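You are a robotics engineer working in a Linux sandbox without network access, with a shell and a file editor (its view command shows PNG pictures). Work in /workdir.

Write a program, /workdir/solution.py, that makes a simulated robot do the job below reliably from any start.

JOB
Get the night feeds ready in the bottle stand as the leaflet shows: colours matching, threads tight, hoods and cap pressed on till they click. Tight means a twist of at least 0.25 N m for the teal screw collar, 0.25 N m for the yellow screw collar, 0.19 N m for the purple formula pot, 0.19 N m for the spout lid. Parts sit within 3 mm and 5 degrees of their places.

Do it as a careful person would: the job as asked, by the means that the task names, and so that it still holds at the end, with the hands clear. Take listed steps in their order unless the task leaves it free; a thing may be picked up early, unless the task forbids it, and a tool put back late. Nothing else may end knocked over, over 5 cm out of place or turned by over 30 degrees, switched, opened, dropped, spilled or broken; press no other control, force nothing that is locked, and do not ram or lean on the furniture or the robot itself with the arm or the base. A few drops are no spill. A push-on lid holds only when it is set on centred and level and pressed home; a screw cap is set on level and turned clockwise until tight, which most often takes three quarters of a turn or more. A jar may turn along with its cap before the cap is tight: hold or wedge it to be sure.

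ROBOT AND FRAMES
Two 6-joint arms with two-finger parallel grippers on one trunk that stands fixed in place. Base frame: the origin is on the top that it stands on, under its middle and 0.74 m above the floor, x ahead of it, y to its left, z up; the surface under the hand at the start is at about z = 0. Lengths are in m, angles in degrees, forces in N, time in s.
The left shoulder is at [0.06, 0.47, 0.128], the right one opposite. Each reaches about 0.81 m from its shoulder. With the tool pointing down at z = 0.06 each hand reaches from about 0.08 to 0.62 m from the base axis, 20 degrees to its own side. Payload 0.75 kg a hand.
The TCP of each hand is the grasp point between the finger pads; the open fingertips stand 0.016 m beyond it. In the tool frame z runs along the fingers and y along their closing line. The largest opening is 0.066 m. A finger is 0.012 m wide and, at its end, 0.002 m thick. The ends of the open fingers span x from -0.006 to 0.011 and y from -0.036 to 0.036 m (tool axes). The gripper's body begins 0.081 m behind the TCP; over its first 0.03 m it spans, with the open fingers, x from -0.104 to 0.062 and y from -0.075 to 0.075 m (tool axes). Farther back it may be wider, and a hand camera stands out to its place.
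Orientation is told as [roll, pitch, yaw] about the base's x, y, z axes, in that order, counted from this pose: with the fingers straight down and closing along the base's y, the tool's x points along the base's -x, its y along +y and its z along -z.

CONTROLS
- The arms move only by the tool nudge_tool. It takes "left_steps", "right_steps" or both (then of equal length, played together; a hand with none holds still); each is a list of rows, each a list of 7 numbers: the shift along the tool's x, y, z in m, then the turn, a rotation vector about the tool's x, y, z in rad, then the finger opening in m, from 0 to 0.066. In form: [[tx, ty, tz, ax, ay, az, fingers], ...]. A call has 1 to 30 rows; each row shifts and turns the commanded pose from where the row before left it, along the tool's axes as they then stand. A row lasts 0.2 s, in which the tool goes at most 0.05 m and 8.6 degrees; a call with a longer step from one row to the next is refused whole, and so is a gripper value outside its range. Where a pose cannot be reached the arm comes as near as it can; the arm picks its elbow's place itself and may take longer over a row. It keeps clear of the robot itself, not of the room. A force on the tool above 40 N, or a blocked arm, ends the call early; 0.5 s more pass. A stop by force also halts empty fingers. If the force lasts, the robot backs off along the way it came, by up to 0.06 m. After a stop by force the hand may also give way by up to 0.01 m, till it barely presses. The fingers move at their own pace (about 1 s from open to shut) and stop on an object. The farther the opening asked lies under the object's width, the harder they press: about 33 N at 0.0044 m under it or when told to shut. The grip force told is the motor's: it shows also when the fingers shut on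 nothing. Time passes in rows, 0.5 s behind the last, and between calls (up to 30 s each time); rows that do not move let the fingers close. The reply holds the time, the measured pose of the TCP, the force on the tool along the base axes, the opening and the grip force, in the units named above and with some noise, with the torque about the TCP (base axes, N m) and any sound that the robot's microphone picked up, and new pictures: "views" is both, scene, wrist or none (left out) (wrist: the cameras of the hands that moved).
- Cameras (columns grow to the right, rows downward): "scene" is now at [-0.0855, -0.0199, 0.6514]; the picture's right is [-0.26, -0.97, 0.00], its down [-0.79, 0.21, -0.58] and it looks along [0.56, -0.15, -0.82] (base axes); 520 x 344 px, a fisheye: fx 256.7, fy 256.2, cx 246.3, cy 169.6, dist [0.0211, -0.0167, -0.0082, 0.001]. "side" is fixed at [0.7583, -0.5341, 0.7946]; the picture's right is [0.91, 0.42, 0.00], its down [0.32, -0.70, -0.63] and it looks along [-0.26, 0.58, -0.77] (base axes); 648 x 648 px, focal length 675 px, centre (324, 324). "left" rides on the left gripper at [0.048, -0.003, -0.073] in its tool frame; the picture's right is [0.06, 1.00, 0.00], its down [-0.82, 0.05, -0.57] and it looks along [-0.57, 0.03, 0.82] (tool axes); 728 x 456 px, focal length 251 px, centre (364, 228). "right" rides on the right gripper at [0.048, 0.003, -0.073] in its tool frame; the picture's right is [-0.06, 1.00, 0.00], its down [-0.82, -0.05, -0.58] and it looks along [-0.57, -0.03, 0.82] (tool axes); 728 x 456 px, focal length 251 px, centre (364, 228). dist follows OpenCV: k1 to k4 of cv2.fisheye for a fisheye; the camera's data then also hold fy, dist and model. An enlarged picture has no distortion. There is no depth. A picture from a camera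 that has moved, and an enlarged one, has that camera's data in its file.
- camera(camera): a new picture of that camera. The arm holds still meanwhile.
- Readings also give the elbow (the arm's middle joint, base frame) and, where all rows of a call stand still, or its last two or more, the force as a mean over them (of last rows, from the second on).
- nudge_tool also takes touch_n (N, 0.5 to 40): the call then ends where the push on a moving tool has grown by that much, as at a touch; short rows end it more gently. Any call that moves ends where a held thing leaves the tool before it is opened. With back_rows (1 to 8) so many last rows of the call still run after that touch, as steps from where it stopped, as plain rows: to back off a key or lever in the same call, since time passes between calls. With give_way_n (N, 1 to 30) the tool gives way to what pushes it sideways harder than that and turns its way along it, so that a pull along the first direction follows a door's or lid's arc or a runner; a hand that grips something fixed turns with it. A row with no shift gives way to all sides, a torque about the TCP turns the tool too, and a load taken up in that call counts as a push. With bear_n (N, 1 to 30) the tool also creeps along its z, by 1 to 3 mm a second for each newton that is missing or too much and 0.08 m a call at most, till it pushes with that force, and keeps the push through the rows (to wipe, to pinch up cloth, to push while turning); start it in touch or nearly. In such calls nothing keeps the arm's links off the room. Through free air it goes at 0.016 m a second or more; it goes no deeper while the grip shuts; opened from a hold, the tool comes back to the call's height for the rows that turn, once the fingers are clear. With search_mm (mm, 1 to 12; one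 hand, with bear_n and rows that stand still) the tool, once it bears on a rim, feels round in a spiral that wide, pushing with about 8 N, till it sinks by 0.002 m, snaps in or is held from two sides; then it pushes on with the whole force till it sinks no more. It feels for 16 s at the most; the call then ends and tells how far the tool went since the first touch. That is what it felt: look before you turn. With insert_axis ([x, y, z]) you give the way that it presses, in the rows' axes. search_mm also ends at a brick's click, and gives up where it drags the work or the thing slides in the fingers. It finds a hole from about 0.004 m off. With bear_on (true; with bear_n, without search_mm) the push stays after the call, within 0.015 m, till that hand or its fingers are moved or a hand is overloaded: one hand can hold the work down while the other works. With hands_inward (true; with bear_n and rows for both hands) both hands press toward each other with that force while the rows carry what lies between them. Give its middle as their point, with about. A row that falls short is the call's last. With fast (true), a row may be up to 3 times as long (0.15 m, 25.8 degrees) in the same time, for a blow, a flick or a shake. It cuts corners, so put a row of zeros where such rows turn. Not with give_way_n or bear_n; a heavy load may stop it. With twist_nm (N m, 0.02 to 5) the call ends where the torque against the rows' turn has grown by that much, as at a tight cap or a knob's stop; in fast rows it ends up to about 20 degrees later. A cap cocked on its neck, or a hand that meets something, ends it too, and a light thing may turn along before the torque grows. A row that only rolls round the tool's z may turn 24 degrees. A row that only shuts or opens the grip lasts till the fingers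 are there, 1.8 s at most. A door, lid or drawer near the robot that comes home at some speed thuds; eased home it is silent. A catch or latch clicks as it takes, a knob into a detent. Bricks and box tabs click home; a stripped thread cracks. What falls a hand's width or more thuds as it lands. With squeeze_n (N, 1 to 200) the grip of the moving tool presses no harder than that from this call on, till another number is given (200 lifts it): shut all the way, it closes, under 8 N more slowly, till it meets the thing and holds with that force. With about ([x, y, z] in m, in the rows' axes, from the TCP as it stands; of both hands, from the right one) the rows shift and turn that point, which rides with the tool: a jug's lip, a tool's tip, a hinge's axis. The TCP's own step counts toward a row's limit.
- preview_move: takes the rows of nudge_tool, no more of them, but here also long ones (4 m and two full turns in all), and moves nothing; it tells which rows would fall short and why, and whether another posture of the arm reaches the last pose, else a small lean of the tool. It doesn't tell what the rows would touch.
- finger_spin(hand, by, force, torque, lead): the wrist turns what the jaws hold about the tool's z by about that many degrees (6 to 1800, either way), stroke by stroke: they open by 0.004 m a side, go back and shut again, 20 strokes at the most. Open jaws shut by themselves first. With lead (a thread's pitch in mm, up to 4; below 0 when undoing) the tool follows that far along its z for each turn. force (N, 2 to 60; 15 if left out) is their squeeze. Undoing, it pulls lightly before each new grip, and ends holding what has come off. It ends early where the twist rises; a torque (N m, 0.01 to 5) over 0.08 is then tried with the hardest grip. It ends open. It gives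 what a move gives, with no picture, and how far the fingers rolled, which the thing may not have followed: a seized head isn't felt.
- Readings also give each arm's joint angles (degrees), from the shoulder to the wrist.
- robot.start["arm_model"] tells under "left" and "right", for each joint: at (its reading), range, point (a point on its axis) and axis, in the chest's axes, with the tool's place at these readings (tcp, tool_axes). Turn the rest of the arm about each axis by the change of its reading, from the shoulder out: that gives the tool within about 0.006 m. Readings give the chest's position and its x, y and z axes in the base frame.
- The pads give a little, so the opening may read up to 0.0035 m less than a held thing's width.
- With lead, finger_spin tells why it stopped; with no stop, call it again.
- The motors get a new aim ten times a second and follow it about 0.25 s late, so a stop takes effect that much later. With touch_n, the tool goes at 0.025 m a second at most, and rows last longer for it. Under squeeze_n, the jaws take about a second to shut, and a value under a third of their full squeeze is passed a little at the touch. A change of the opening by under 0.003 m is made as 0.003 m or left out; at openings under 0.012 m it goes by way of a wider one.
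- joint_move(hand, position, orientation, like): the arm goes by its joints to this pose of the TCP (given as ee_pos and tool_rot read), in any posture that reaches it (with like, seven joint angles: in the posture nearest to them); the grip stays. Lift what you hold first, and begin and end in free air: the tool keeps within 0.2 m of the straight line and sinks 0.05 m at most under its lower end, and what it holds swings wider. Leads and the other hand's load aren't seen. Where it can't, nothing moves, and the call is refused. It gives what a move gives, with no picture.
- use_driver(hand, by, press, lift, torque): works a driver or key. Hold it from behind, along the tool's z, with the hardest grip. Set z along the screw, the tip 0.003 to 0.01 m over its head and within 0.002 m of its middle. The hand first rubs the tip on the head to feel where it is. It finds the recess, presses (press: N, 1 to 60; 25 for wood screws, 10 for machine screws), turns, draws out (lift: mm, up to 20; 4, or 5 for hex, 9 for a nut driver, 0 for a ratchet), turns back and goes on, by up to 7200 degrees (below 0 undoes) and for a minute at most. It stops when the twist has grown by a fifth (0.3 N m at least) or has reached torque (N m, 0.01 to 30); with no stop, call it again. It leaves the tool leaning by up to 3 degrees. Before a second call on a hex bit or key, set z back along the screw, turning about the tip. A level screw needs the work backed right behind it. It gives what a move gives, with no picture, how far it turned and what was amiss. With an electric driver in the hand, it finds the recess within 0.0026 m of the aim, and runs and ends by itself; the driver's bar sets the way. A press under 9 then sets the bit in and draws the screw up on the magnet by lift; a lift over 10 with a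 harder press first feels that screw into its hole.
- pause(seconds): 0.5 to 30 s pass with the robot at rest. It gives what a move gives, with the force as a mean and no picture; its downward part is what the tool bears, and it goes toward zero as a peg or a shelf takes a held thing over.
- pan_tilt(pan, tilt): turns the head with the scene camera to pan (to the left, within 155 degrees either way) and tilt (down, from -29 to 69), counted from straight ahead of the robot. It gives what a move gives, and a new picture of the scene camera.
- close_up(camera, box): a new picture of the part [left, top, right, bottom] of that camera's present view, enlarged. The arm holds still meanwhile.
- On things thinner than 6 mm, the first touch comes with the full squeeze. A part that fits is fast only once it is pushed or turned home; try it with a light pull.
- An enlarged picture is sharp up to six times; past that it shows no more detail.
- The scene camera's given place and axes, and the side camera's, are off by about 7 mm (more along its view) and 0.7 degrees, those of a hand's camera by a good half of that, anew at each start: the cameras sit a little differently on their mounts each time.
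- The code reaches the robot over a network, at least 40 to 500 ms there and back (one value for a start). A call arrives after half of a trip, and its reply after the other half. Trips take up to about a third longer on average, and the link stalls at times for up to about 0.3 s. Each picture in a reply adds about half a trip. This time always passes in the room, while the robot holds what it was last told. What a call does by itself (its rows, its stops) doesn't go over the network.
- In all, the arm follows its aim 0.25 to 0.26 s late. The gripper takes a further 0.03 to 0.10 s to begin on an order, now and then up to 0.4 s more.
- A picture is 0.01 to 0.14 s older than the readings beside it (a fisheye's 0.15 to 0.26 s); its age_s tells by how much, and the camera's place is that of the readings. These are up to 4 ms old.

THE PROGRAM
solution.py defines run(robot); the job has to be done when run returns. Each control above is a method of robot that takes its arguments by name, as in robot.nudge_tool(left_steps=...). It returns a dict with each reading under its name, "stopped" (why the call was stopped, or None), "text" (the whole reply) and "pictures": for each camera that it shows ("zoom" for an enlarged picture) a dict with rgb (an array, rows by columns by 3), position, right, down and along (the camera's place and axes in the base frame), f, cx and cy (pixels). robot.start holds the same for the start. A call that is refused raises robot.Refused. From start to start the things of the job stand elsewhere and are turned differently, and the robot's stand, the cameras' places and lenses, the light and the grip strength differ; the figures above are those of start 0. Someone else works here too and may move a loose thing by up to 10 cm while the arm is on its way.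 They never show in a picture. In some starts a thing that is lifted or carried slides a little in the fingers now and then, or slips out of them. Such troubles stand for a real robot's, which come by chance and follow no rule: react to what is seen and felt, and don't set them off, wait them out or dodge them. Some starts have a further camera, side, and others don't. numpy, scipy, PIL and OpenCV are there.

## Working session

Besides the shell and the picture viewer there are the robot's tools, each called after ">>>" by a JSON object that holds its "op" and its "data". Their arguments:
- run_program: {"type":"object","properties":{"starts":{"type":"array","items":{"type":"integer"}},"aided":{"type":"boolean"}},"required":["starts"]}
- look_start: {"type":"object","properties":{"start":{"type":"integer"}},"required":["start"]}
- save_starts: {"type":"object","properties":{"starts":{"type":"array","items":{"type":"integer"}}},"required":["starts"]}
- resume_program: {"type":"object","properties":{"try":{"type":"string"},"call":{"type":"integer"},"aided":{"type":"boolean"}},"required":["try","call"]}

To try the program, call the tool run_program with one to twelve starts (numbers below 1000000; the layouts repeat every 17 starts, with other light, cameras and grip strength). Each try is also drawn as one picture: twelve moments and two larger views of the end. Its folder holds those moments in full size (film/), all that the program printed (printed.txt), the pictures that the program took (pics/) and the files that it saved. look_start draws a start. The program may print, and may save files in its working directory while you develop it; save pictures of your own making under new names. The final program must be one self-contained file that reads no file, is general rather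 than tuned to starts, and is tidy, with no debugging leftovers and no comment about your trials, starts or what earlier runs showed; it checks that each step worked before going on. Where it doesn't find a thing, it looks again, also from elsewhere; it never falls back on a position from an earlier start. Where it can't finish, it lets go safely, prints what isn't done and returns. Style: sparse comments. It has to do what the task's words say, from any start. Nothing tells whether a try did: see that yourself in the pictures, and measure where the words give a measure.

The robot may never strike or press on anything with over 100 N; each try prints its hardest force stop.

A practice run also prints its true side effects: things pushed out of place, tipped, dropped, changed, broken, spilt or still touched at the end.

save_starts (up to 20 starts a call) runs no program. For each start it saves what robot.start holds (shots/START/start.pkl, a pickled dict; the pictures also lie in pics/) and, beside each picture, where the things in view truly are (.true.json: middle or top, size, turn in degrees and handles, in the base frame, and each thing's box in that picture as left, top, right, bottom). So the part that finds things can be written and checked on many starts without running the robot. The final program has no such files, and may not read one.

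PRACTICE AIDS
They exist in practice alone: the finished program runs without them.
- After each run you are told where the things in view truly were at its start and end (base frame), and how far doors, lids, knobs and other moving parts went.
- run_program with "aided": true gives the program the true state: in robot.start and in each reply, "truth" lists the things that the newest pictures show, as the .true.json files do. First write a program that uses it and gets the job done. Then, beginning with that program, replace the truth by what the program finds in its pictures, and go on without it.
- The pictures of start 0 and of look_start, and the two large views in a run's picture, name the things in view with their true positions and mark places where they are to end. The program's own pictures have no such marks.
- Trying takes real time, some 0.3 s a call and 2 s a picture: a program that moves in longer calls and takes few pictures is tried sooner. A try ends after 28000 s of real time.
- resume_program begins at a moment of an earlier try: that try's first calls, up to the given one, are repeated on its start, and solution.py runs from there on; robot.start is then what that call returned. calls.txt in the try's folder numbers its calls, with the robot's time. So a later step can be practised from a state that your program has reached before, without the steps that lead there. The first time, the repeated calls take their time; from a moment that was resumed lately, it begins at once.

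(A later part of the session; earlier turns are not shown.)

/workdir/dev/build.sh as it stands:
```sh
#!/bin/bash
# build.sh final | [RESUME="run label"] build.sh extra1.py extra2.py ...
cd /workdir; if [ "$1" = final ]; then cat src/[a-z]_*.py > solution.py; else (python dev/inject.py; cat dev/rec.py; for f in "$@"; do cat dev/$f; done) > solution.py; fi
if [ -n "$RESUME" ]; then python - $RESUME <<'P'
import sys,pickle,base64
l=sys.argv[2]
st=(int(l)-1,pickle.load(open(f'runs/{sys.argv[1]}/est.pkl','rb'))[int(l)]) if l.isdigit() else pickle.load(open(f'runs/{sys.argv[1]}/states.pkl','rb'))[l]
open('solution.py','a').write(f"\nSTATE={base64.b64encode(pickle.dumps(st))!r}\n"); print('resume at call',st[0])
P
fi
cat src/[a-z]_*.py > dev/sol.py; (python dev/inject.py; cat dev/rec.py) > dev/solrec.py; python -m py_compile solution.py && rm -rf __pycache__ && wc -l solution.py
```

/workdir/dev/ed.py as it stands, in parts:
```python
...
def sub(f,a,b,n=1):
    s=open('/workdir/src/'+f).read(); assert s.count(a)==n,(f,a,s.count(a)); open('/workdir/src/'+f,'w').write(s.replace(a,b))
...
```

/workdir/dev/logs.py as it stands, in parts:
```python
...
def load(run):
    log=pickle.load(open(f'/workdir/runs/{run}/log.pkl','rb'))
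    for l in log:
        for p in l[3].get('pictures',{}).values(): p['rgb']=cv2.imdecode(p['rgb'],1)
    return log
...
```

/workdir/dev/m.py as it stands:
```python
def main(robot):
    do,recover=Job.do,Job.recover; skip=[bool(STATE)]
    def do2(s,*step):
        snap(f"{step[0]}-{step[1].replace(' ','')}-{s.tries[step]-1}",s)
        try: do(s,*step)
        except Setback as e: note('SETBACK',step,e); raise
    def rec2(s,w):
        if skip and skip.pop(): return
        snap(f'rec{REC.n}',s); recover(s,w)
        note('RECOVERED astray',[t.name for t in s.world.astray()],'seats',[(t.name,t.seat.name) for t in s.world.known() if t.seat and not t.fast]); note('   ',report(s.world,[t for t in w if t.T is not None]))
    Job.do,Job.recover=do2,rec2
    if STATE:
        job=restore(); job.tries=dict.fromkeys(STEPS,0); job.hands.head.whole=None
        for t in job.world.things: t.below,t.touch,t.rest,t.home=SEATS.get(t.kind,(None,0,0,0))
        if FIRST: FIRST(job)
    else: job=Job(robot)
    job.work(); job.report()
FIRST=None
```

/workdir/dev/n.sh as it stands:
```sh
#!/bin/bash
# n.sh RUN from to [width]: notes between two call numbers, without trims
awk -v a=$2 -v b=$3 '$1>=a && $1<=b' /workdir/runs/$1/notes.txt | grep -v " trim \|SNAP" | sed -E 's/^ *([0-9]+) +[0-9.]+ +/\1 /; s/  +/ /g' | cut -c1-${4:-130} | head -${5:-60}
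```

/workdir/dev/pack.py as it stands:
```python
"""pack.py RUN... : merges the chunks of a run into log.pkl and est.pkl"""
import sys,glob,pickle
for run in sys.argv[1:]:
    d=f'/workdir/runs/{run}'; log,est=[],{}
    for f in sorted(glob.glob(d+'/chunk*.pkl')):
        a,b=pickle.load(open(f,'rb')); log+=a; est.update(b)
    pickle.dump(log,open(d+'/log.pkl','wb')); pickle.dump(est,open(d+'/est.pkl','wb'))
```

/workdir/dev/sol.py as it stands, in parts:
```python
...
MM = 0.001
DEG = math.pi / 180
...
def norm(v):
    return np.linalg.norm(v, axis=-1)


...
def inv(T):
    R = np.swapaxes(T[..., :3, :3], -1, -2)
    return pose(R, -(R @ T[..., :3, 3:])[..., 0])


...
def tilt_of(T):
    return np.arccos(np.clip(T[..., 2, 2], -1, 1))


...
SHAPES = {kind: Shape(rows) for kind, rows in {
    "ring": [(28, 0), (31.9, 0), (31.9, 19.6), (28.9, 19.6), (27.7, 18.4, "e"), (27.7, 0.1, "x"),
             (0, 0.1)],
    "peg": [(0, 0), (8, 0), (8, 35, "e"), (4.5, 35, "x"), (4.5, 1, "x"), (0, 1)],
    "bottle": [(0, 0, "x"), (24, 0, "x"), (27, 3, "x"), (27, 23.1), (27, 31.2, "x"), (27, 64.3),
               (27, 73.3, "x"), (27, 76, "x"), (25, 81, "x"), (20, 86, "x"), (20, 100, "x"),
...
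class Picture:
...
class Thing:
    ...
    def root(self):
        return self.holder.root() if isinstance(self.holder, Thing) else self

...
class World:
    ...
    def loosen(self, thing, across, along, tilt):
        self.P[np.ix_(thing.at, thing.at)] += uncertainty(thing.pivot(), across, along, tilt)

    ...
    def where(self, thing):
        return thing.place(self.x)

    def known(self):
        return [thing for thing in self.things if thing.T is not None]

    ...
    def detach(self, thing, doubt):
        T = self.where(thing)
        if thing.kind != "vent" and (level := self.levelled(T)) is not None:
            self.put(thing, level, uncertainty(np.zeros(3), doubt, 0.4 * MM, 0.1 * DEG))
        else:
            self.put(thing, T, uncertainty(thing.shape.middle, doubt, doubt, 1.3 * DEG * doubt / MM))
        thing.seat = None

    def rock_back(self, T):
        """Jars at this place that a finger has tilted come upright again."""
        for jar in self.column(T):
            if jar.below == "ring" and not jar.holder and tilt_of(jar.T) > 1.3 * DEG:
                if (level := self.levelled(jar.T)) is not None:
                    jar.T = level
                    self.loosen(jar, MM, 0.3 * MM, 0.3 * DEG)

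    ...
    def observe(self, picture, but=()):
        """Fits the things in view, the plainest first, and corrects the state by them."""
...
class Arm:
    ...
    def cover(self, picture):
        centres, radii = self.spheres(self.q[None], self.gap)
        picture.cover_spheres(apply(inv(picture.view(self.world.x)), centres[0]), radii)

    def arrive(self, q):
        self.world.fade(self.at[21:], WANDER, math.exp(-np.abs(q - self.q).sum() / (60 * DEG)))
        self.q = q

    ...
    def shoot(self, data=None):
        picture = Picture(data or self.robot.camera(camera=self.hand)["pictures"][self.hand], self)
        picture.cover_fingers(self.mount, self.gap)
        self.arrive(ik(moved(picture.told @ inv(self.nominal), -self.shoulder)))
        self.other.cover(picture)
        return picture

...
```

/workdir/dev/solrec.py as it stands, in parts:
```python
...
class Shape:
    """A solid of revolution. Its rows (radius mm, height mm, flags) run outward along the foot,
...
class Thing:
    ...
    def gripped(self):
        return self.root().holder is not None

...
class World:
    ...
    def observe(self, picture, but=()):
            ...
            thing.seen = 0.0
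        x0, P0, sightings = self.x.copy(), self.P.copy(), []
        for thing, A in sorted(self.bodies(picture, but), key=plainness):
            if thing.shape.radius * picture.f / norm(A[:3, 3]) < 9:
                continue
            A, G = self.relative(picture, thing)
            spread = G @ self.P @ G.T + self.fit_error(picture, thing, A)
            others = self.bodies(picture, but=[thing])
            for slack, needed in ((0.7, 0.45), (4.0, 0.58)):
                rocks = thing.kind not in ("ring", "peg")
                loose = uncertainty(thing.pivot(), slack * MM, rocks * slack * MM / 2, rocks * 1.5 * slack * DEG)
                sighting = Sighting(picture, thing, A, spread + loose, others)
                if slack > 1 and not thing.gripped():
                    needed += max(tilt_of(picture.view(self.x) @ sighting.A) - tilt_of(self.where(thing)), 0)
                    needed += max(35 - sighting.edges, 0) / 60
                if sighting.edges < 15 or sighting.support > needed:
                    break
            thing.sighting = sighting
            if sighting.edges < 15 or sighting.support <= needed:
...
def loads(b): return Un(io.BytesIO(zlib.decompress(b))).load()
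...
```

```bash
cd /workdir/dev; for r in 140 141 143 144 145 147 149; do python pack.py 042_start$r; done; cat > ch2.py <<'E'
"""ch2.py kind [RUNPAT]: replays look+watch from the carry till the withdrawal; prints the seat's tilt/drift and how the part sits"""
import sys,glob,re,pickle,os
from v import *
class R: truth=[]; n=0; t=0
S.REC=R
def pack(kind,pat):
    P=[]
    for d in sorted(glob.glob(f'/workdir/runs/{pat}*')):
        cs=[]; cur=L=None
        for l in open(d+'/notes.txt'):
            m=re.match(r' *(\d+) +[\d.]+ +(\w+) (.*)',l)
            if not m: continue
            n,k,r=int(m.group(1)),m.group(2),m.group(3)
            if k=='PLAN': cur=r.split()[1]*('stop' not in r); L=None
            if k=='grip' and cur==kind and 'squeeze' in r: L=[]; cs.append(L); cur=None
            if k in('SITS','SETBACK','SCREW'): L=None
            if k in('look','watch') and L is not None: L.append((n,k))
        log={l[0]:l for l in pickle.load(open(d+'/log.pkl','rb')) if 'refused' not in l[3]}; est=pickle.load(open(d+'/est.pkl','rb'))
        for L in cs[:2 if kind in('vent','teat','hood','collar') else 1]:
            if len(L)>3: P.append((d[-3:],est[L[0][0]],[(n,k,log[n][3],(lambda a:(a.held is not None,a.gap,a.q))(loads(est[n])) if k=='look' else None) for n,k in L[:10]]))
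    pickle.dump(P,open(f'/tmp/ch_{kind}.pkl','wb'))
def play(kind):
    for run,st,rs in pickle.load(open(f'/tmp/ch_{kind}.pkl','rb')):
        arm=loads(st); w=arm.world; t=arm.held; H=arm.H; out=[]; seat=None
        for x in w.things: x.shape=SHAPES[x.kind]
        T0={x:w.where(x) for x in w.known()}; prev=None
        for i,(n,k,r,a) in enumerate(rs):
            (d,)=r['pictures'].values(); d=dict(d); d['rgb']=cv2.imdecode(d['rgb'],1)
            if k=='look':
                arm.gap=a[1]
                if not a[0] and arm.held: w.detach(t,1.5*MM); arm.held=None
                elif not a[0]: w.rock_back(w.where(t))
                elif i: w.loosen(t,.3*MM,.3*MM,.7*DEG)
                if prev=='watch' and seat: w.loosen(seat.root(),.7*MM,0,.1*DEG)
                arm.arrive(a[2]); w.observe(arm.shoot(d))
            else:
                p=Picture(d,H.head)
                for b in H.arms: b.cover(p)
                w.observe(p)
            prev=k
            if i:
                seat=min(filter(t.fits,w.known()),key=lambda s:norm((w.where(s)-w.where(t))[:2,3]))
                out.append(f"{k[0]}{seat.seen:.1f} t{tilt_of(w.where(seat))/DEG:.0f} d{norm((w.where(seat)-T0[seat])[:3,3])/MM:.1f}")
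        T=inv(w.where(seat))@w.where(t); print(run,' '.join(out[:6]),'=>',T[:3,3]/MM,round(tilt_of(T)/DEG,1))
if __name__=='__main__':
    if sys.argv[2:]: pack(*sys.argv[1:])
    play(sys.argv[1])
E
python ch2.py lid 042
```

```text
140 l0.8 t0 d0.3 l0.6 t0 d0.3 w0.8 t0 d0.9 l0.0 t0 d0.8 l0.0 t0 d0.7 l0.0 t0 d2.1 => [-0.5 1.8 46.5] 0.3
141 l0.7 t0 d0.9 l0.6 t0 d1.0 w0.8 t0 d1.1 l0.5 t0 d1.3 l0.5 t0 d1.4 l0.5 t0 d1.5 => [-0.1 0.1 46.9] 0.9
142 l0.8 t3 d2.9 l0.6 t4 d3.6 w0.8 t4 d2.6 l0.5 t7 d5.0 l0.5 t8 d5.5 l0.5 t6 d3.8 => [-0.2 -0.6 46.8] 6.1
143 l0.7 t0 d0.3 l0.6 t0 d0.4 w0.8 t0 d0.6 l0.0 t0 d1.7 l0.6 t0 d2.2 l0.0 t0 d2.2 => [-0.5 0.7 46.9] 0.4
144 l0.7 t0 d0.1 l0.7 t0 d0.3 w0.8 t0 d0.3 l0.5 t0 d1.2 l0.5 t0 d1.6 l0.0 t0 d1.7 => [-0.8 0.1 47.1] 0.6
145 l0.7 t0 d0.4 l0.7 t0 d0.5 w0.8 t0 d1.1 l0.6 t0 d1.2 l0.6 t0 d1.4 l0.5 t0 d1.5 => [-0.1 1.1 46.9] 0.4
146 l0.7 t2 d3.5 l0.6 t5 d6.2 w0.8 t4 d0.9 l0.5 t7 d4.2 l0.5 t8 d5.6 l0.5 t8 d6.6 => [1.5 -0.9 50.0] 0.2
147 l0.7 t0 d0.3 l0.6 t0 d0.5 w0.8 t0 d1.0 l0.0 t0 d1.0 l0.0 t0 d1.0 l0.0 t0 d1.1 => [-0.3 0.5 46.4] 0.2
148 l0.8 t0 d0.1 l0.6 t3 d3.4 w0.8 t2 d1.4 l0.5 t4 d5.2 l0.5 t5 d6.7 l0.0 t0 d8.0 => [-0.9 7.7 46.6] 0.3
149 l0.6 t0 d0.7 l0.5 t0 d0.9 w0.8 t0 d1.2 l0.5 t0 d2.6 l0.0 t0 d2.9 l0.0 t0 d2.9 => [0.0 0.5 46.8] 0.7
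```

```bash
cd /workdir; sed -n 1,142p src/b_shapes.py; cat dev/ed.py dev/inject.py
```

```text
# ---------------------------------------------------------------- the parts

class Shape:
    """A solid of revolution. Its rows (radius mm, height mm, flags) run outward along the foot,
    up the outside and in over the top. 'e' marks a visible crease, 'v' an edge too vague to
    go by; 'x' gives the following strip another colour than the part's."""

    def __init__(self, rows):
        self.points = MM * np.array([row[:2] for row in rows], float)
        flags = [row[2] if len(row) > 2 else "" for row in rows]
        self.crease = np.array(["e" in f for f in flags])
        self.vague = np.array(["v" in f for f in flags])
        self.own = np.array(["x" not in f for f in flags[:-1]])
        step = np.diff(self.points, axis=0)
        self.length = norm(step)
        self.normal = np.c_[step[:, 1], -step[:, 0]] / self.length[:, None]
        self.radius, self.height = self.points.max(0)
        self.middle = UP * self.height / 2
        self.bound = math.hypot(self.radius, self.height / 2)
        outer = self.normal[:, 0] > 1e-3
        low, high = self.points[:-1][outer], self.points[1:][outer]
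        self.drums = np.c_[np.maximum(low[:, 0], high[:, 0]), low[:, 1], high[:, 1]]
        levels = np.r_[0.0, np.linspace(0, self.height, 2 + int(self.height / 0.02)),
                       self.drums[self.drums[:, 0].argmax(), 1]]
        radii = [self.radius_at(z) for z in levels]
        radii[0] /= 2
        a = np.arange(10) * math.pi / 5
        self.skin = np.vstack([np.c_[r * np.cos(a), r * np.sin(a), z + 0 * a]
                               for r, z in zip(radii, levels)])

    def radius_at(self, z):
        r, low, high = self.drums.T
        return r[(low - MM <= z) & (z <= high + MM)].max(initial=0)

    def distance(self, points):
        """Signed distance of points (own frame) from the filled solid."""
        r, z = norm(points[:, :2])[:, None], points[:, 2:]
        radius, low, high = self.drums.T
        dr, dz = r - radius, np.maximum(low - z, z - high)
        outside = np.hypot(np.maximum(dr, 0), np.maximum(dz, 0))
        return (outside + np.minimum(np.maximum(dr, dz), 0)).min(1)

    def cast(self, eye, rays):
        """Depth and strip of the nearest hit of each ray (own frame)."""
        p, (nr, nz) = self.points[:-1], self.normal.T
        k = nr * p[:, 0] + nz * (p[:, 1] - eye[2])
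        dx, dy, dz = rays[:, 0:1], rays[:, 1:2], rays[:, 2:3]
        a = nr ** 2 * (dx * dx + dy * dy) - (nz * dz) ** 2
        b = nr ** 2 * (dx * eye[0] + dy * eye[1]) + k * nz * dz
        c = nr ** 2 * (eye[:2] @ eye[:2]) - k ** 2
        with np.errstate(all="ignore"):
            root = np.where(np.abs(nr) < 1e-6, 0.0, np.sqrt(b * b - a * c))
            t = np.stack([(-b - root) / a, (-b + root) / a])
            x, y, z = eye[0] + t * dx, eye[1] + t * dy, eye[2] + t * dz - p[:, 1]
            r = np.hypot(x, y)
            run, off = z * nr - (r - p[:, 0]) * nz, z * nz + (r - p[:, 0]) * nr
            hit = ((t > 0) & (run >= 0) & (run <= self.length) & (np.abs(off) < 1e-6)
                   & (nr * (x * dx + y * dy) + nz * dz * r < 0))
        t = np.where(hit, t, np.inf).min(0)
        return t.min(1), t.argmin(1)

    def edges(self, eye, step):
        """Points and tangents of the outline and the creases as seen from the eye (own frame)."""
        p, n = self.points, self.normal
        rho, phi = max(norm(eye[:2]), 1e-6), math.atan2(eye[1], eye[0])
        facing = n[:, 1] * (eye[2] - p[:-1, 1]) - n[:, 0] * p[:-1, 0]
        points, tangents = [], []
        for i, (r, z) in enumerate(p):
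            before, after = max(i - 1, 0), min(i, len(n) - 1)
            if r < 1e-4 or self.vague[i] or not (self.own[before] or self.own[after]):
                continue
            count = max(12, int(2 * math.pi * r / step))
            a = (np.arange(count) + 0.5) * 2 * math.pi / count
            f0, f1 = [n[k, 0] * rho * np.cos(a) + facing[k] for k in (before, after)]
            convex = n[before, 0] * n[after, 1] - n[before, 1] * n[after, 0] > -1e-9
            keep = (f0 * f1 < 0) & convex
            if self.crease[i] or self.own[before] != self.own[after]:
                keep |= (f0 > 0) & (f1 > 0)
            a = a[keep] + phi
            points.append(np.c_[r * np.cos(a), r * np.sin(a), z + 0 * a])
            tangents.append(np.c_[-np.sin(a), np.cos(a), 0 * a])
        for i in np.nonzero((n[:, 0] > 1e-3) & self.own)[0]:
            cosine, count = -facing[i] / (n[i, 0] * rho), int(self.length[i] / step + 0.6)
            if abs(cosine) >= 1 or count == 0:
                continue
            r, z = (p[i] + (np.arange(count)[:, None] + 0.5) / count * (p[i + 1] - p[i])).T
            for a in (phi + math.acos(cosine), phi - math.acos(cosine)):
                c, s = math.cos(a), math.sin(a)
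                points.append(np.c_[r * c, r * s, z])
                tangents.append(np.tile([-n[i, 1] * c, -n[i, 1] * s, n[i, 0]], (count, 1)))
        return np.vstack(points), np.vstack(tangents)


SHAPES = {kind: Shape(rows) for kind, rows in {
    "ring": [(28, 0), (31.9, 0), (31.9, 19.6), (28.9, 19.6), (27.7, 18.4, "e"), (27.7, 0.1, "x"),
             (0, 0.1)],
    "peg": [(0, 0), (8, 0), (8, 35, "e"), (4.5, 35, "x"), (4.5, 1, "x"), (0, 1)],
    "bottle": [(0, 0, "x"), (24, 0, "x"), (27, 3, "x"), (27, 23.1), (27, 31.2, "x"), (27, 64.3),
               (27, 73.3, "x"), (27, 76, "x"), (25, 81, "x"), (20, 86, "x"), (20, 100, "x"),
               (18, 100, "x"), (18, 86, "x"), (0, 3)],
    "vent": [(0, 0), (2, 0), (3.8, 4), (3.8, 62), (14, 62), (16.5, 66), (16.5, 68.5), (21, 68.5),
             (21, 71), (11.5, 71), (11.5, 79.4), (9.9, 81), (0, 81)],
    "teat": [(12, 0), (21, 0), (21, 2.6), (15.4, 2.6), (15.4, 12.3), (13.6, 18.2), (7.4, 23.7),
             (5.1, 28.2), (5.1, 30.5), (5.8, 35.3), (3.5, 40), (0, 40)],
    "collar": [(22, 0), (27.7, 0), (27.7, 11.4), (24.4, 11.4), (24.4, 19, "e"), (16.1, 19, "e"),
               (16.1, 17)],
    "hood": [(25, 0), (28, 0), (28, 32.4), (25.4, 45.1), (18.1, 52.3), (13, 53.5), (0, 54)],
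    "base pot": [(0, 0), (27, 0), (27, 42, "e"), (24.7, 42, "e"), (24.7, 20, "xv"), (0, 27)],
    "top pot": [(0, 0, "x"), (23, 0, "x"), (23, 8, "x"), (27, 8.1), (27, 50, "e"), (24.5, 50, "e"),
                (24.5, 29, "xv"), (0, 35)],
    "lid": [(0, 0, "x"), (23, 0, "x"), (23, 8, "x"), (27, 8.1), (27, 18.2, "e"), (18.7, 24.6),
            (10.4, 31), (10.4, 38, "e"), (7.5, 38, "e"), (7.5, 28)],
    "cap": [(11, 0), (14, 0), (14, 14.4), (12.6, 16), (0, 16)],
}.items()}
GLASS = SimpleNamespace(colour="clear", shape=Shape([
    (0, 0), (24, 0, "e"), (27, 3), (27, 76), (25, 81), (20, 86, "e"), (20, 100, "e"), (18, 100), (18, 86)]))
END_FOR_END = pose(rot_about(1, math.pi), UP * 96 * MM)

# What each kind sits on, and the height of its foot over that one's (mm): where it may first
# touch, where it comes to rest, and where it is when screwed or pressed home.
SEATS = {kind: (below, touch * MM, rest * MM, home * MM) for kind, below, touch, rest, home in [
    ("bottle", "ring", 19.6, 0, 0), ("vent", "bottle", 38, 31.5, 31.5), ("teat", "vent", 81, 71, 71),
    ("collar", "bottle", 105, 94, 88), ("hood", "collar", 19, 12.3, 11.2),
    ("base pot", "ring", 19.6, 0, 0), ("top pot", "base pot", 42, 38, 34),
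    ("lid", "top pot", 50, 46, 42), ("cap", "lid", 38, 30, 28)]}
PITCH, PLUG = 3 * MM, 65 * MM

# Windows of hue (middle, half width), saturation and brightness, with the trays at grey 110.
COLOURS = {
    "teal": (181, 20, 0.33, 2, 22, 999), "yellow": (43.5, 9, 0.55, 2, 40, 999),
    "pink": (351, 18, 0.30, 0.85, 30, 999), "purple": (274, 32, 0.25, 2, 20, 999),
    "orange": (24, 8, 0.66, 2, 50, 999), "blue": (214, 16, 0.40, 2, 25, 999),
    "cream": (46, 7, 0.16, 0.47, 70, 999), "white": (0, 999, -1, 0.17, 135, 999),
    "grey": (0, 999, -1, 0.19, -99, 150), "shaded cream": (42, 14, 0.10, 0.62, 40, 999),
    "shaded white": (0, 999, -1, 0.30, 40, 999), "wood": (33, 12, 0.14, 0.7, 30, 999),
    "shaded teal": (184, 30, 0.14, 2, 2, 999), "shaded purple": (270, 45, 0.13, 2, 2, 999),
    "shaded yellow": (45, 12, 0.42, 2, 12, 999), "shaded pink": (348, 24, 0.18, 0.9, 10, 999),
    "shaded blue": (214, 28, 0.11, 2, 5, 999), "shaded orange": (22, 11, 0.5, 2, 15, 999),
    "clear": (0, 999, 2, 2, 0, 0), "shaded clear": (0, 999, -1, 2, -99, 999),
}


import re
def sub(f,a,b,n=1):
    s=open('/workdir/src/'+f).read(); assert s.count(a)==n,(f,a,s.count(a)); open('/workdir/src/'+f,'w').write(s.replace(a,b))
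def between(f,a,b,new):
    s=open('/workdir/src/'+f).read(); assert s.count(a)==1,(a,s.count(a)); i=s.index(a); j=s.index(b,i) if b else len(s); open('/workdir/src/'+f,'w').write(s[:i]+new+s[j:])
import glob
s=''.join(open(f).read() for f in sorted(glob.glob('/workdir/src/[a-z]_*.py')))
for a,b in [("            if sighting.edges < 15 or sighting.support <= needed:\n","            thing.sighting = sighting\n"),
            ("        if max(part.seen for part, _ in self.world.tower(thing)) < 0.6","        self.sitting = inv(self.world.where(seat)) @ self.world.where(thing)\n")]:
    assert s.count(a)==1,a; s=s.replace(a,b+a)
print(s,end='')
```

```bash
cd /workdir/dev; cp -r ../src ../src_ctx12; python - <<'E'
from ed import *
sub('d_world.py','''            for slack, needed in ((0.7, 0.45), (4.0, 0.58)):
                rocks = thing.kind not in ("ring", "peg")
''','''            rocks = thing.gripped() or thing.holder is None and thing.below is not None
            for slack, needed in ((0.7, 0.45), (4.0, 0.58)):
''')
E
./build.sh m.py; python ch2.py lid; echo; cat > t3.py <<'E'
import ch2
from ch2 import *
import solrec
SHAPES['top pot']=Shape([(0, 0, "x"), (23, 0, "x"), (23, 8, "x"), (27, 8.1), (27, 50, "e"), (24.5, 50, "v"),(24.5, 29, "xv"), (0, 35)])
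play('lid')
E
python t3.py
```

```text
2292 solution.py
140 l0.7 t0 d0.3 l0.6 t0 d0.4 w0.8 t0 d0.9 l0.0 t0 d0.9 l0.0 t0 d0.7 l0.0 t0 d2.0 => [-0.5 0.9 46.6] 0.3
141 l0.7 t0 d0.8 l0.6 t0 d0.9 w0.8 t0 d1.1 l0.6 t0 d1.5 l0.0 t0 d1.8 l0.6 t0 d1.8 => [0.2 0.9 46.2] 0.4
142 l0.7 t0 d0.1 l0.6 t0 d0.4 w0.8 t0 d1.0 l0.5 t0 d1.1 l0.0 t0 d1.1 l0.0 t0 d1.1 => [-0.5 1.0 46.7] 0.0
143 l0.7 t0 d0.3 l0.7 t0 d0.4 w0.8 t0 d0.6 l0.0 t0 d1.7 l0.5 t0 d2.3 l0.0 t0 d2.3 => [-0.5 0.8 46.8] 0.4
144 l0.7 t0 d0.1 l0.7 t0 d0.2 w0.8 t0 d0.3 l0.5 t0 d1.5 l0.5 t0 d1.8 l0.0 t0 d1.7 => [-0.9 0.5 46.5] 0.4
145 l0.7 t0 d0.3 l0.7 t0 d0.5 w0.8 t0 d1.1 l0.6 t0 d1.2 l0.6 t0 d1.3 l0.5 t0 d1.4 => [-0.0 1.1 46.9] 0.3
146 l0.6 t0 d1.1 l0.5 t0 d1.3 w0.8 t0 d0.9 l0.0 t0 d1.7 l0.0 t0 d1.7 l0.0 t0 d1.7 => [0.5 -0.1 48.7] 8.3
147 l0.6 t0 d0.3 l0.6 t0 d0.5 w0.8 t0 d1.0 l0.0 t0 d1.0 l0.0 t0 d1.0 l0.5 t0 d1.0 => [-0.1 0.4 46.5] 0.3
148 l0.8 t0 d0.2 l0.6 t0 d0.1 w0.8 t0 d0.5 l0.0 t0 d0.4 l0.0 t0 d0.3 l0.0 t0 d0.3 => [1.9 -0.5 46.4] 0.1
149 l0.6 t0 d0.4 l0.6 t0 d0.6 w0.8 t0 d1.2 l0.5 t0 d2.4 l0.0 t0 d3.0 l0.0 t0 d3.0 => [-0.0 0.4 46.5] 0.4

140 l0.7 t0 d0.3 l0.5 t0 d0.3 w0.8 t0 d0.9 l0.0 t0 d0.9 l0.0 t0 d0.7 l0.0 t0 d2.0 => [-0.5 1.9 46.3] 0.2
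141 l0.6 t0 d0.8 l0.6 t0 d0.9 w0.8 t0 d1.1 l0.5 t0 d1.4 l0.0 t0 d1.7 l0.6 t0 d1.7 => [0.1 0.9 46.2] 0.4
142 l0.6 t0 d0.2 l0.5 t0 d0.4 w0.8 t0 d1.0 l0.0 t0 d1.0 l0.0 t0 d1.1 l0.0 t0 d1.1 => [-0.4 1.7 46.2] 0.1
143 l0.6 t0 d0.3 l0.6 t0 d0.4 w0.8 t0 d0.6 l0.0 t0 d1.7 l0.5 t0 d2.2 l0.0 t0 d2.3 => [-0.4 0.9 46.7] 0.3
144 l0.7 t0 d0.1 l0.6 t0 d0.3 w0.8 t0 d0.3 l0.5 t0 d1.4 l0.5 t0 d1.7 l0.5 t0 d1.8 => [-1.1 0.9 46.6] 0.3
145 l0.7 t0 d0.3 l0.6 t0 d0.5 w0.8 t0 d1.1 l0.5 t0 d1.3 l0.5 t0 d1.4 l0.5 t0 d1.5 => [-0.1 1.2 46.7] 0.3
146 l0.5 t0 d0.9 l0.0 t0 d1.0 w0.8 t0 d0.8 l0.0 t0 d1.5 l0.0 t0 d1.5 l0.0 t0 d1.5 => [-0.6 0.3 48.5] 8.3
147 l0.6 t0 d0.3 l0.5 t0 d0.5 w0.7 t0 d1.0 l0.0 t0 d1.0 l0.0 t0 d1.0 l0.0 t0 d1.2 => [-0.3 0.6 46.2] 0.2
148 l0.8 t0 d0.2 l0.5 t0 d0.2 w0.8 t0 d0.5 l0.0 t0 d0.5 l0.0 t0 d0.4 l0.0 t0 d0.4 => [1.8 -0.4 46.2] 0.2
149 l0.6 t0 d0.5 l0.5 t0 d0.7 w0.8 t0 d1.2 l0.0 t0 d2.6 l0.0 t0 d3.0 l0.0 t0 d2.9 => [0.1 0.6 46.3] 0.3
```

```bash
cd /workdir/dev; for k in top hood collar cap teat; do echo $k; python ch2.py $k 042 | sed -E 's/^([0-9]+) .*=> /\1/' | paste -sd' '; done; for r in 141 143 144 145 146 149; do grep -h "SETBACK" ../runs/042_start$r/notes.txt | sed "s/^/$r /" | cut -c1-140; done
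```

```text
top
140[-0.1 -0.4 38.0] 0.5 141[-0.1 -0.9 37.5] 0.5 142[-0.1 -1.4 38.2] 0.4 144[1.7 -1.2 37.6] 0.7 145[-0.4 -1.6 37.9] 0.3 146[-0.0 0.4 39.1] 0.5 147[-0.4 -1.7 37.6] 0.4 148[-0.6 -0.6 38.7] 0.4 149[-0.4 -2.0 37.6] 0.4
hood
140[-0.4 -0.0 12.4] 0.6 140[0.3 -0.3 11.9] 1.2 141[-0.0 -0.4 12.0] 1.2 141[0.5 -0.4 11.5] 0.6 142[-0.0 -0.7 11.9] 0.7 142[0.1 -0.3 12.5] 0.6 143[0.6 -1.0 11.3] 1.2 143[0.1 -0.0 12.2] 1.1 144[0.4 -1.4 11.0] 1.2 144[0.2 -0.2 12.0] 1.2 145[0.4 -1.0 11.8] 2.4 145[0.7 0.1 11.8] 1.1 146[0.7 -1.7 12.0] 2.9 146[-0.5 -0.1 12.4] 0.3 147[0.3 -0.7 11.7] 1.5 147[-0.0 -0.6 12.7] 0.8 148[-0.0 -0.2 11.9] 1.0 148[-0.4 0.4 12.2] 0.9 149[1.2 -0.6 11.4] 1.3 149[-0.2 -0.1 12.5] 0.6
collar
140[0.1 0.1 94.0] 0.0 140[-0.2 0.4 94.0] 0.3 141[-0.6 0.3 94.0] 0.5 141[0.2 0.1 93.9] 0.2 142[-0.4 0.2 94.2] 1.1 142[0.1 -0.4 93.7] 0.4 143[-0.8 0.6 94.2] 0.6 143[0.3 -0.5 93.7] 0.3 144[-0.2 -0.0 94.0] 0.4 144[0.1 -0.3 93.9] 0.6 145[-0.0 0.1 93.6] 0.3 145[0.2 0.0 93.5] 0.4 146[-0.2 0.3 94.0] 0.3 146[-0.3 -0.3 93.4] 0.3 147[-0.5 0.2 94.1] 0.5 147[-0.2 -0.5 93.7] 0.1 148[0.1 -0.1 93.6] 0.2 148[-0.4 0.1 93.6] 0.2 149[0.3 0.2 94.2] 0.7 149[0.4 0.0 93.7] 0.3
cap
140[0.2 -0.1 29.4] 0.3 141[0.1 -0.8 29.2] 0.6 142[-0.3 -0.3 29.6] 0.2 143[-0.2 -0.2 29.8] 0.2 144[0.4 0.1 29.2] 0.2 145[-0.1 -0.4 29.4] 0.2 146[-0.0 -0.8 29.0] 0.5 147[0.1 -0.3 29.6] 0.5 148[-0.3 -0.5 29.3] 0.8 149[-0.0 0.1 29.7] 0.0
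teat
140[-1.0 -0.8 71.2] 0.1 140[1.0 -0.0 69.8] 0.7 141[0.3 -0.0 70.9] 0.4 141[0.7 1.0 70.0] 0.3 142[0.6 -0.3 70.0] 0.5 142[0.2 0.2 70.1] 0.5 143[1.0 -0.4 70.4] 0.4 143[-0.0 0.3 69.6] 0.2 144[-0.4 -0.9 70.1] 1.0 144[0.6 -0.6 69.6] 0.4 145[0.1 -1.2 70.2] 0.2 145[-0.3 0.9 69.4] 1.4 146[-0.5 -0.3 69.8] 0.5 146[0.1 -0.0 69.6] 0.3 147[0.1 0.2 69.8] 0.2 147[-0.1 -0.4 69.9] 0.4 148[-0.4 -0.6 70.3] 0.4 148[-0.4 0.4 69.8] 1.2 149[-0.1 -1.4 70.5] 0.1 149[0.0 0.0 70.0] 0.3
141  467 1088.1 SETBACK ('teal', 'hood') the teal hood is not where it was
141  611 1398.2 SETBACK ('pink', 'top pot') the pink base pot cannot be gripped where it lies
143  695 1281.3 SETBACK ('pink', 'top pot') the left arm stopped in row 6 (left hand): the held thing left the tool
144  617 1184.8 SETBACK ('pink', 'start') the pink base pot is not where it was
145   29   62.1 SETBACK ('teal', 'start') the teal bottle is not where it was
145  169  345.0 SETBACK ('yellow', 'vent') the blue vent does not sit on the yellow bottle
146  105  238.1 SETBACK ('teal', 'vent') the fingers did not close on the blue vent
146  946 1998.1 SETBACK ('pink', 'lid') the white lid has turned in the fingers
146  965 2040.9 SETBACK ('pink', 'lid') the white lid is not where it was
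149   47   88.4 SETBACK ('teal', 'start') the right arm stopped in row 6 (right hand): the held thing left the tool
149  268  519.6 SETBACK ('yellow', 'teat') the cream teat is not where it was
```

```bash
cd /workdir/dev; ./n.sh 042_start141 604 630 150 | grep -v glide; echo; ./n.sh 042_start145 148 176 125 | grep -v glide; echo; ./n.sh 042_start146 92 116 125; cat ../src/f_plan.py
```

```text
604 watch pot UNSEEN s0.00/5 t0.3 [546.2 29.4 55.5] | ring UNSEEN s0.00/0 t0.2 [545.8 29.0 22.2] 
607 look pot s0.79/116 t0.3 [546.2 28.9 33.1] | ring s0.77/108 t0.2 [545.8 29.0 22.2] 
609 look pot s0.75/156 t0.0 [547.8 29.9 33.2] | ring s0.77/105 t0.2 [545.7 29.0 22.2] 
611 look pot s0.76/58 t0.0 [547.1 29.7 33.0] | ring s0.81/72 t0.2 [545.8 29.0 22.2] 
611 SITS pink base pot [1.3 0.7 -0.4] 0.3
611 PLAN pink base pot left 0 w54 -inf
611 SETBACK ('pink', 'top pot') the pink base pot cannot be gripped where it lies
625 RECOVERED astray [] seats [('teal bottle', 'teal ring'), ('yellow bottle', 'yellow ring'), ('pink base pot', 'pink ring')]
625 pot s0.85/22 t1.0 [544.9 27.3 32.2] | pot UNSEEN s0.00/0 t0.0 [477.0 400.6 28.9]
625 PLAN pink base pot left 55 w54 10.0
628 look pot s0.75/58 t0.4 [545.5 29.0 32.2] 
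630 look pot s0.76/94 t0.7 [545.7 29.0 32.5] 

149 look vent s0.80/70 t76.2 [381.4 1.0 12.8] | bottle UNSEEN s0.00/0 t0.0 [538.6 143.7 62.3] 
151 grip 0.012 {'squeeze_n': 15} 0.0213 14.4
153 look vent s0.86/28 t76.3 [381.6 1.4 41.1] | bottle UNSEEN s0.00/0 t0.0 [538.6 143.7 62.3] 
156 look vent s0.86/27 t1.0 [539.0 144.2 164.9] | bottle UNSEEN s0.00/33 t0.0 [538.6 143.7 62.3] 
158 look vent s0.87/26 t0.7 [540.8 144.5 95.3] | bottle s0.61/72 t0.0 [538.5 143.7 62.3] 
159 watch vent s0.87/37 t0.4 [540.5 145.3 95.6] | bottle s0.83/110 t0.0 [538.5 143.8 62.2] 
164 look vent s0.81/17 t0.6 [538.6 142.7 83.9] | bottle s0.71/73 t0.1 [538.4 144.4 62.2] 
166 look vent s0.47/60 t7.5 [539.7 141.6 80.8] | bottle s0.64/85 t0.2 [538.1 144.7 62.3] 
169 look vent s0.86/43 t5.0 [539.5 141.3 80.3] | bottle s0.65/89 t0.2 [538.3 144.5 62.4] 
169 SITS blue vent [-0.3 -3.2 27.6] 4.8
169 SETBACK ('yellow', 'vent') the blue vent does not sit on the yellow bottle
174 RECOVERED astray [] seats [('teal bottle', 'teal ring'), ('yellow bottle', 'yellow ring'), ('blue vent', 'yellow bottle')
174 bottle UNSEEN s0.83/40 t0.2 [538.2 144.2 62.3] | vent UNSEEN s0.76/22 t0.2 [538.5 143.9 83.3]
174 PLAN cream teat right 25 w31 21.0
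174 PLAN cream teat right 30 w31 stop 14.0
174 PLAN cream teat right 30 w31 21.0
174 PLAN cream teat right 30 w31 stop 14.0
174 PLAN cream teat right 30 w31 21.0

92 glide 12.7 left [-0.7 0.2 -1.2] f [-1.1 -1.8 6.2]
93 look bottle s0.84/100 t0.2 [498.3 139.6 61.3] | ring UNSEEN s0.00/0 t0.1 [498.5 139.9 21.7] 
95 look bottle s0.84/96 t0.0 [498.0 139.0 62.3] | ring UNSEEN s0.00/0 t0.1 [498.8 140.1 21.6] 
96 glide 60.0 left [-0.4 0.6 3.8] f [11.0 12.4 -1.9]
97 look bottle s0.83/66 t0.0 [498.1 138.9 62.3] | ring UNSEEN s0.00/2 t0.1 [498.8 140.2 21.6] 
97 SITS yellow bottle [-0.7 -1.2 0.5] 0.1
97 PLAN blue vent right 80 w23 17.0
97 PLAN blue vent right 100 w42 stop 13.0
97 PLAN blue vent right 100 w42 stop 13.0
97 PLAN blue vent right 75 w23 16.0
97 PLAN blue vent right 80 w23 17.0
100 look vent s0.81/122 t78.4 [454.2 -155.1 15.5] | bottle s0.77/98 t0.0 [499.6 -30.1 62.0] 
101 glide 27.8 left [1.7 0.3 2.0] f [0.2 0.6 3.1]
102 look vent s0.78/154 t78.3 [454.2 -155.0 15.5] | bottle s0.79/108 t0.0 [499.7 -30.1 62.0] 
103 glide 28.4 left [0.7 0.7 0.7] f [0.8 1.5 3.2]
104 look vent s0.73/177 t78.3 [454.1 -155.0 15.5] | bottle s0.81/93 t0.0 [499.6 -30.2 62.0] 
105 grip 0.012 {'squeeze_n': 15} 0.0314 14.1
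105 SETBACK ('teal', 'vent') the fingers did not close on the blue vent
106 grip 0.043 {} 0.0437 0.2
112 RECOVERED astray [] seats [('teal bottle', 'teal ring'), ('yellow bottle', 'yellow ring')]
112 bottle UNSEEN s0.00/0 t0.0 [499.2 -30.7 61.9] | vent s0.77/100 t75.9 [451.3 -153.5 11.9] | vent s0.78/98 t76.7 [586.3 -14
112 PLAN blue vent right 80 w23 16.0
112 PLAN blue vent right 100 w42 stop 13.0
112 PLAN blue vent right 100 w42 stop 13.0
112 PLAN blue vent right 100 w42 stop 13.0
112 PLAN blue vent right 90 w42 17.0
115 look vent s0.79/128 t75.1 [448.2 -152.2 13.5] | bottle s0.82/104 t0.0 [498.9 -30.8 61.9] 
116 glide 27.7 left [0.5 0.3 2.0] f [1.4 -0.1 3.1]


# ---------------------------------------------------------------- planning

FINGERTIP = MM * np.array([2.5, 0, 16])
BACK_OFF = 0.06
SPIN_STEP = 4 * DEG
SPINS = np.arange(90) * SPIN_STEP

# For each kind: how low the fingertips reach on it (mm), its width there (mm), the least and greatest
# angle between the fingers and its axis, and for tight places a smaller play of the open fingers (mm).
HOLDS = {
    "bottle": [(89, 40, 0, 80), (58, 54, 20, 80), (36, 54, 50, 130)],
    "vent": [(74, 23, 0, 80), (67.5, 42, 90, 130), (28, 7.6, 55, 75), (38, 7.6, 80, 130)],
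    "teat": [(4.5, 30.8, 0, 75), (-2, 42, 80, 130)],
    "collar": [(3, 55.4, 0, 70), (1, 55.4, 80, 180)],
    "hood": [(18, 56, 0, 70), (14, 56, 80, 180)],
    "base pot": [(25.5, 54, 0, 70), (25.5, 54, 40, 60, 8)],
    "top pot": [(34, 54, 0, 70), (18, 54, 50, 70)],
    "lid": [(11.3, 54, 0, 70), (31.5, 20.8, 0, 50), (8, 54, 80, 180)],
    "cap": [(5, 28, 0, 70), (3, 28, 80, 180)],
}
SCREW_HOLDS = {"bottle": ((58, 36, 28), 54, 50, 80), "collar": ((3,), 55.4, 20, 70), "base pot": ((22,), 54, 50, 80),
               "top pot": ((34,), 54, 20, 50), "lid": ((11.3,), 54, 20, 50)}
LONG_STROKE, SHORT_STROKE = 120 * DEG, 32 * DEG

Stroke = namedtuple("Stroke", "arm thing grasp spin swing")


class Grasp:
    """T is the tool's pose in the frame of the thing."""

    def __init__(self, low, width, angle, flipped, play=20):
        self.width, self.underneath = width, low < 0
        self.opening = min(width + play * MM, 2.7 * width, OPEN)
        self.least = max(width - 8.5 * MM, width / 2)
        R, s = lean(0, angle) @ rot_about(2, math.pi * flipped), math.sin(angle)
        self.T = pose(R, np.array([8 * MM * s, 0, low + 4.7 * MM * s]) - R @ FINGERTIP)
        self.merit = -abs(angle / DEG - 35) / 15 - 2 * flipped - (width > 0.05) - (play < 20)


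class Poke(Grasp):
    """Shut fingers whose lower tip is at this height on the thing's axis."""

    def __init__(self, height, angle):
        super().__init__(0, 0, angle, 0)
        self.T, self.opening = moved(self.T, UP * height - apply(self.T, FINGER_OUTLINE[2:3])[0]), 0.0


class Planner:
    def __init__(self, world, arms):
        self.world, self.arms = world, arms
        self.whim, self.dice = 0.0, np.random.default_rng(0)

    def grasps(self, thing):
        """Holds on the thing or on what is screwed to it, where nothing wider is in the way.
        The camera has to see a bottle's bands, which do not show from above."""
        tower, found = self.world.tower(thing), []
        for part, T in tower:
            if part is thing or part.fast and part.kind in ("collar", "top pot", "lid"):
                for low, width, least, most, *play in HOLDS[part.kind]:
                    low, width = low * MM + T[2, 3], width * MM
                    if all(2 * other.shape.radius_at(low + up * MM - U[2, 3]) < width + MM
                           for other, U in tower if other is not part for up in range(0, 26, 2)):
                        angles = [a for a in range(least, most + 1, 5) if a <= 80 or a % 10 == 0]
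                        found += [Grasp(low, width, a * DEG, flipped, *play) for a in angles for flipped in (0, 1)
                                  if not (flipped and a < 70 and thing.kind == "bottle")]
        return found

    def clearance(self, arm, q, gap, but=(), close=(), laden=False, alone=False):
        """For each row of q the distance from everything, up to 4 cm. Things named close may be
        grazed. Room is left for the leaflet on its easel and for clutter beyond the trays."""
        centres, radii = arm.spheres(q, gap, laden)
        x, y, z = np.moveaxis(centres, -1, 0)
        things = [(thing, self.world.where(thing)) for thing in self.world.known()]
        middle = np.mean([T[1, 3] for thing, T in things if thing.kind == "ring"] or [0.0])
        front = np.maximum(0.86 * (x - 0.293 - 0.11 * np.abs(y) + 0.6 * z), z - 0.27)
        leaflet = np.hypot(np.maximum(front, 0), np.maximum(np.abs(y - 0.025) - 0.285, 0))
        clutter = np.maximum(z - 0.065, 0.47 - np.abs(y - middle))
        floor = z - np.where(radii < 4 * MM, TRAY_FLOOR - 4 * MM, 6 * MM)
        room = np.minimum(np.min([leaflet, clutter, floor], 0) - radii, 0.04)
        for thing, T in things:
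            if thing not in but and thing.root().holder is not arm:
                points = apply(inv(T), centres)
                near = norm(points - thing.shape.middle) < thing.shape.bound + radii + 0.04
                distance = thing.shape.distance(points[near]) - radii[np.nonzero(near)[1]]
                room[near] = np.minimum(room[near], distance + 8 * MM * (thing in close))
        if alone:
            return room.min(1)
        return np.minimum(room.min(1), self.apart((centres, radii), arm.other, arm.other.q, arm.other.gap) - 5 * MM)

    def apart(self, spheres, arm, q, gap):
        """For each pose of the spheres their distance from an arm."""
        (centres, radii), (theirs, sizes) = spheres, arm.spheres(q[None], gap)
        distance = np.full(centres.shape[:2], 0.1)
        near = norm(centres - theirs[0].mean(0)) < 0.45
        distance[near] = (cdist(centres[near], theirs[0]) - sizes).min(1) - radii[np.nonzero(near)[1]]
        return distance.min(1)

    def table(self, arm, thing, T, grasps, rise, least=1):
        """How good each grasp is at each spin, for the thing at T and raised; -inf without the least
        room (mm). After a setback some whim is added, so that the next attempt differs."""
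        tower, close = [part for part, _ in self.world.tower(thing)], self.world.column(T)
        merit = np.full((len(grasps), len(SPINS)), -np.inf)
        for row, grasp in zip(merit, grasps):
            tools = spun(T, SPINS) @ grasp.T
            q = arm.solve(np.stack([tools, along(tools, -BACK_OFF / 2), along(tools, -BACK_OFF)]
                                   + [moved(tools, UP * rise * share) for share in (0.5, 1) if rise]))
            slack = leeway(q).min(0)
            fit = np.nonzero((slack > 0) & (np.abs(q - q[0]).max((0, 2)) < 60 * DEG))[0]
            if len(fit):
                room = self.clearance(arm, q[:, fit].reshape(-1, 6), grasp.opening, tower, close, alone=True)
                room = room.reshape(len(q), -1).min(0) / MM
                ease = (np.minimum(slack[fit] / DEG, 16) / 3 - np.abs(q[0, fit, 3:]).sum(1) / (90 * DEG)
                        - 8 * np.abs(tools[fit, 2, 1]))
                row[fit] = np.where(room > least, 4 * np.log(np.clip(room, 1, 14)) + ease, -np.inf)
        whims = self.dice.normal(size=(len(grasps), 1)) + np.cos(3 * SPINS + self.dice.uniform(0, math.tau))
        return merit + self.whim * whims

    def screw_holds(self, arm, thing, T):
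        """Holds for turning a thing at T or keeping it still, each with its row of merits."""
        lows, width, least, most = SCREW_HOLDS[thing.kind]
        grasps = [Grasp(low * MM, width * MM, angle * DEG, 0) for low in lows for angle in range(least, most + 1, 5)
                  if angle < 70 and thing.below != "ring" or angle % 10 == 0]
        return list(zip(grasps, self.table(arm, thing, T, grasps, 0, least=6)))

    @staticmethod
    def best_swing(arm, thing, grasp, row, most):
        """A merit, and the best stroke of up to this angle through a row of merits."""
        best, worst, way = (-np.inf, None), row, int(np.sign(most))
        for steps in range(1, round(abs(most) / SPIN_STEP) + 1):
            worst = np.minimum(worst, np.roll(row, -way * steps))
            merit = min(worst.max(), 12) + 6 * math.log(steps) + grasp.merit
            if worst.max() > 4 and steps > 5 and merit > best[0]:
                best = merit, Stroke(arm, thing, grasp, SPINS[worst.argmax()], way * steps * SPIN_STEP)
        return best

    def solo(self, cap):
        """The best stroke for one hand alone, or None."""
        return max((self.best_swing(arm, cap, *hold, -LONG_STROKE) for arm in self.arms
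                    for hold in self.screw_holds(arm, cap, self.world.where(cap))), key=lambda best: best[0])[1]

    def pairing(self, jar, T, cap):
        """A merit, a hold for one hand and a stroke for the other, with the jar at T. Once the
        cap is run down short strokes do, and the jar may as well be turned under the cap."""
        poses = {part: T @ U for part, U in self.world.tower(jar)}
        poses.setdefault(cap, along(poses[next(filter(cap.fits, poses))], cap.rest))
        swing = SHORT_STROKE if cap.fast else LONG_STROKE
        roles, best = [(jar, cap, -swing)] + [(cap, jar, swing)] * cap.fast, (-np.inf, None, None)
        for (holder, turner), (held, turned, most) in itertools.product((self.arms, self.arms[::-1]), roles):
            turns = [(grasp, row, turner.spheres(turner.solve(spun(poses[turned], SPINS[row > 0]) @ grasp.T), OPEN))
                     for grasp, row in self.screw_holds(turner, turned, poses[turned]) if row.max() > 4]
            holds = [(merit, grasp, spin) for grasp, row in self.screw_holds(holder, held, poses[held])
                     for merit, spin in zip(row, SPINS) if merit > 5]
            holds.sort(key=lambda hold: -hold[0])
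            for ease, hold, spin in holds[::2] if cap.fast else holds[:44:2]:
                q = holder.solve(spun(poses[held], spin) @ hold.T)
                for grasp, row, hand in turns:
                    row = row.copy()
                    row[row > 0] = np.minimum(row[row > 0], self.apart(hand, holder, q, OPEN) / MM - 6)
                    merit, stroke = self.best_swing(turner, turned, grasp, row, most)
                    if merit + 0.5 * ease > best[0]:
                        best = merit + 0.5 * ease, Stroke(holder, held, hold, spin, 0.0), stroke
        return best

    def stretch(self, a, b, level):
        """Joint angles from a to b; with level, the tool takes the shortest turn."""
        shares = np.linspace(0, 1, 2 + int(mileage(np.array([a, b]))[-1] / 0.015))
        if not level:
            return a + shares[:, None] * (b - a)
        A, B = [pose(rot_about(2, -q[0])) @ fk(q) for q in (a, b)]
        return ik(pose(rot_about(2, a[0] + shares * (b[0] - a[0]))) @ blend(A, B, shares))

    def route(self, arm, goal, gap, margin):
        """A clear path to these joint angles, or None. Pots and loose towers stay upright on it."""
        thing, ends = arm.held, np.array([arm.q, goal])
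        laden = thing is not None
        upright = laden and ("pot" in thing.kind or len(self.world.tower(thing)) > 1)
        most_tilt = tilt_of(arm.tool(ends) @ thing.T).max() + 10 * DEG if upright else None
        end_room = np.minimum(self.clearance(arm, ends, gap, laden=laden), margin) - 2 * MM
        end_slack = min(leeway(ends).min(), 0) - 6 * DEG

        def fits(q):
            tools = arm.tool(q)
            far = norm(tools[:, None, :3, 3] - arm.tool(ends)[:, :3, 3])
            needed = np.minimum((end_room + 7 * margin * far).min(1), margin)
            good = (leeway(q) > end_slack) & (self.clearance(arm, q, gap, laden=laden) > needed)
            return good & (tilt_of(tools @ thing.T) < most_tilt) if upright else good

        def link(a, b):
            for level in (True, False):
                path = self.stretch(a, b, level)
                if np.abs(np.diff(path, axis=0)).max() < 14 * DEG and fits(path).all():
                    return path
            return None

        def detours(q):
            T, waist = fk(q), rot_about(2, q[0])
            shifts = [waist @ [-back, aside, up] for up in (0.03, 0.07, 0.13, 0.2) for back in (0, 0.06, 0.14)
                      for aside in (0, -0.08, 0.08)]
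            shifts += [-back * T[:3, 2] + UP * up for back in (0.04, 0.09) for up in (0, 0.05)]
            turned = [pose(rot_about(2, turn) @ T[:3, :3], T[:3, 3]) for turn in (0, -0.7, 0.7)]
            q = ik(np.array([moved(V, shift) for V in turned for shift in shifts]))
            return q[(leeway(q) > 0) & fits(q)]

        direct = link(*ends)
        if direct is not None:
            return direct
        nodes = np.vstack([ends, detours(arm.q), detours(goal)])
        tips, links = fk(nodes)[:, :3, 3], {}
        cost = np.maximum(cdist(tips, tips), 0.2 * cdist(nodes, nodes, "chebyshev")) + 0.04
        while len(links) < 700:
            total, before = dijkstra(cost, indices=0, return_predecessors=True)
            if total[1] == np.inf:
                break
            legs = [(before[1], 1)]
            while legs[0][0]:
                legs.insert(0, (before[legs[0][0]], legs[0][0]))
            for i, j in legs:
                if (i, j) not in links:
                    links[i, j] = link(nodes[i], nodes[j])
                cost[i, j] = np.inf if links[i, j] is None else 0.7 * cost[i, j]
            if all(links[leg] is not None for leg in legs):
                return np.vstack([links[leg] for leg in legs])
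        return None
```

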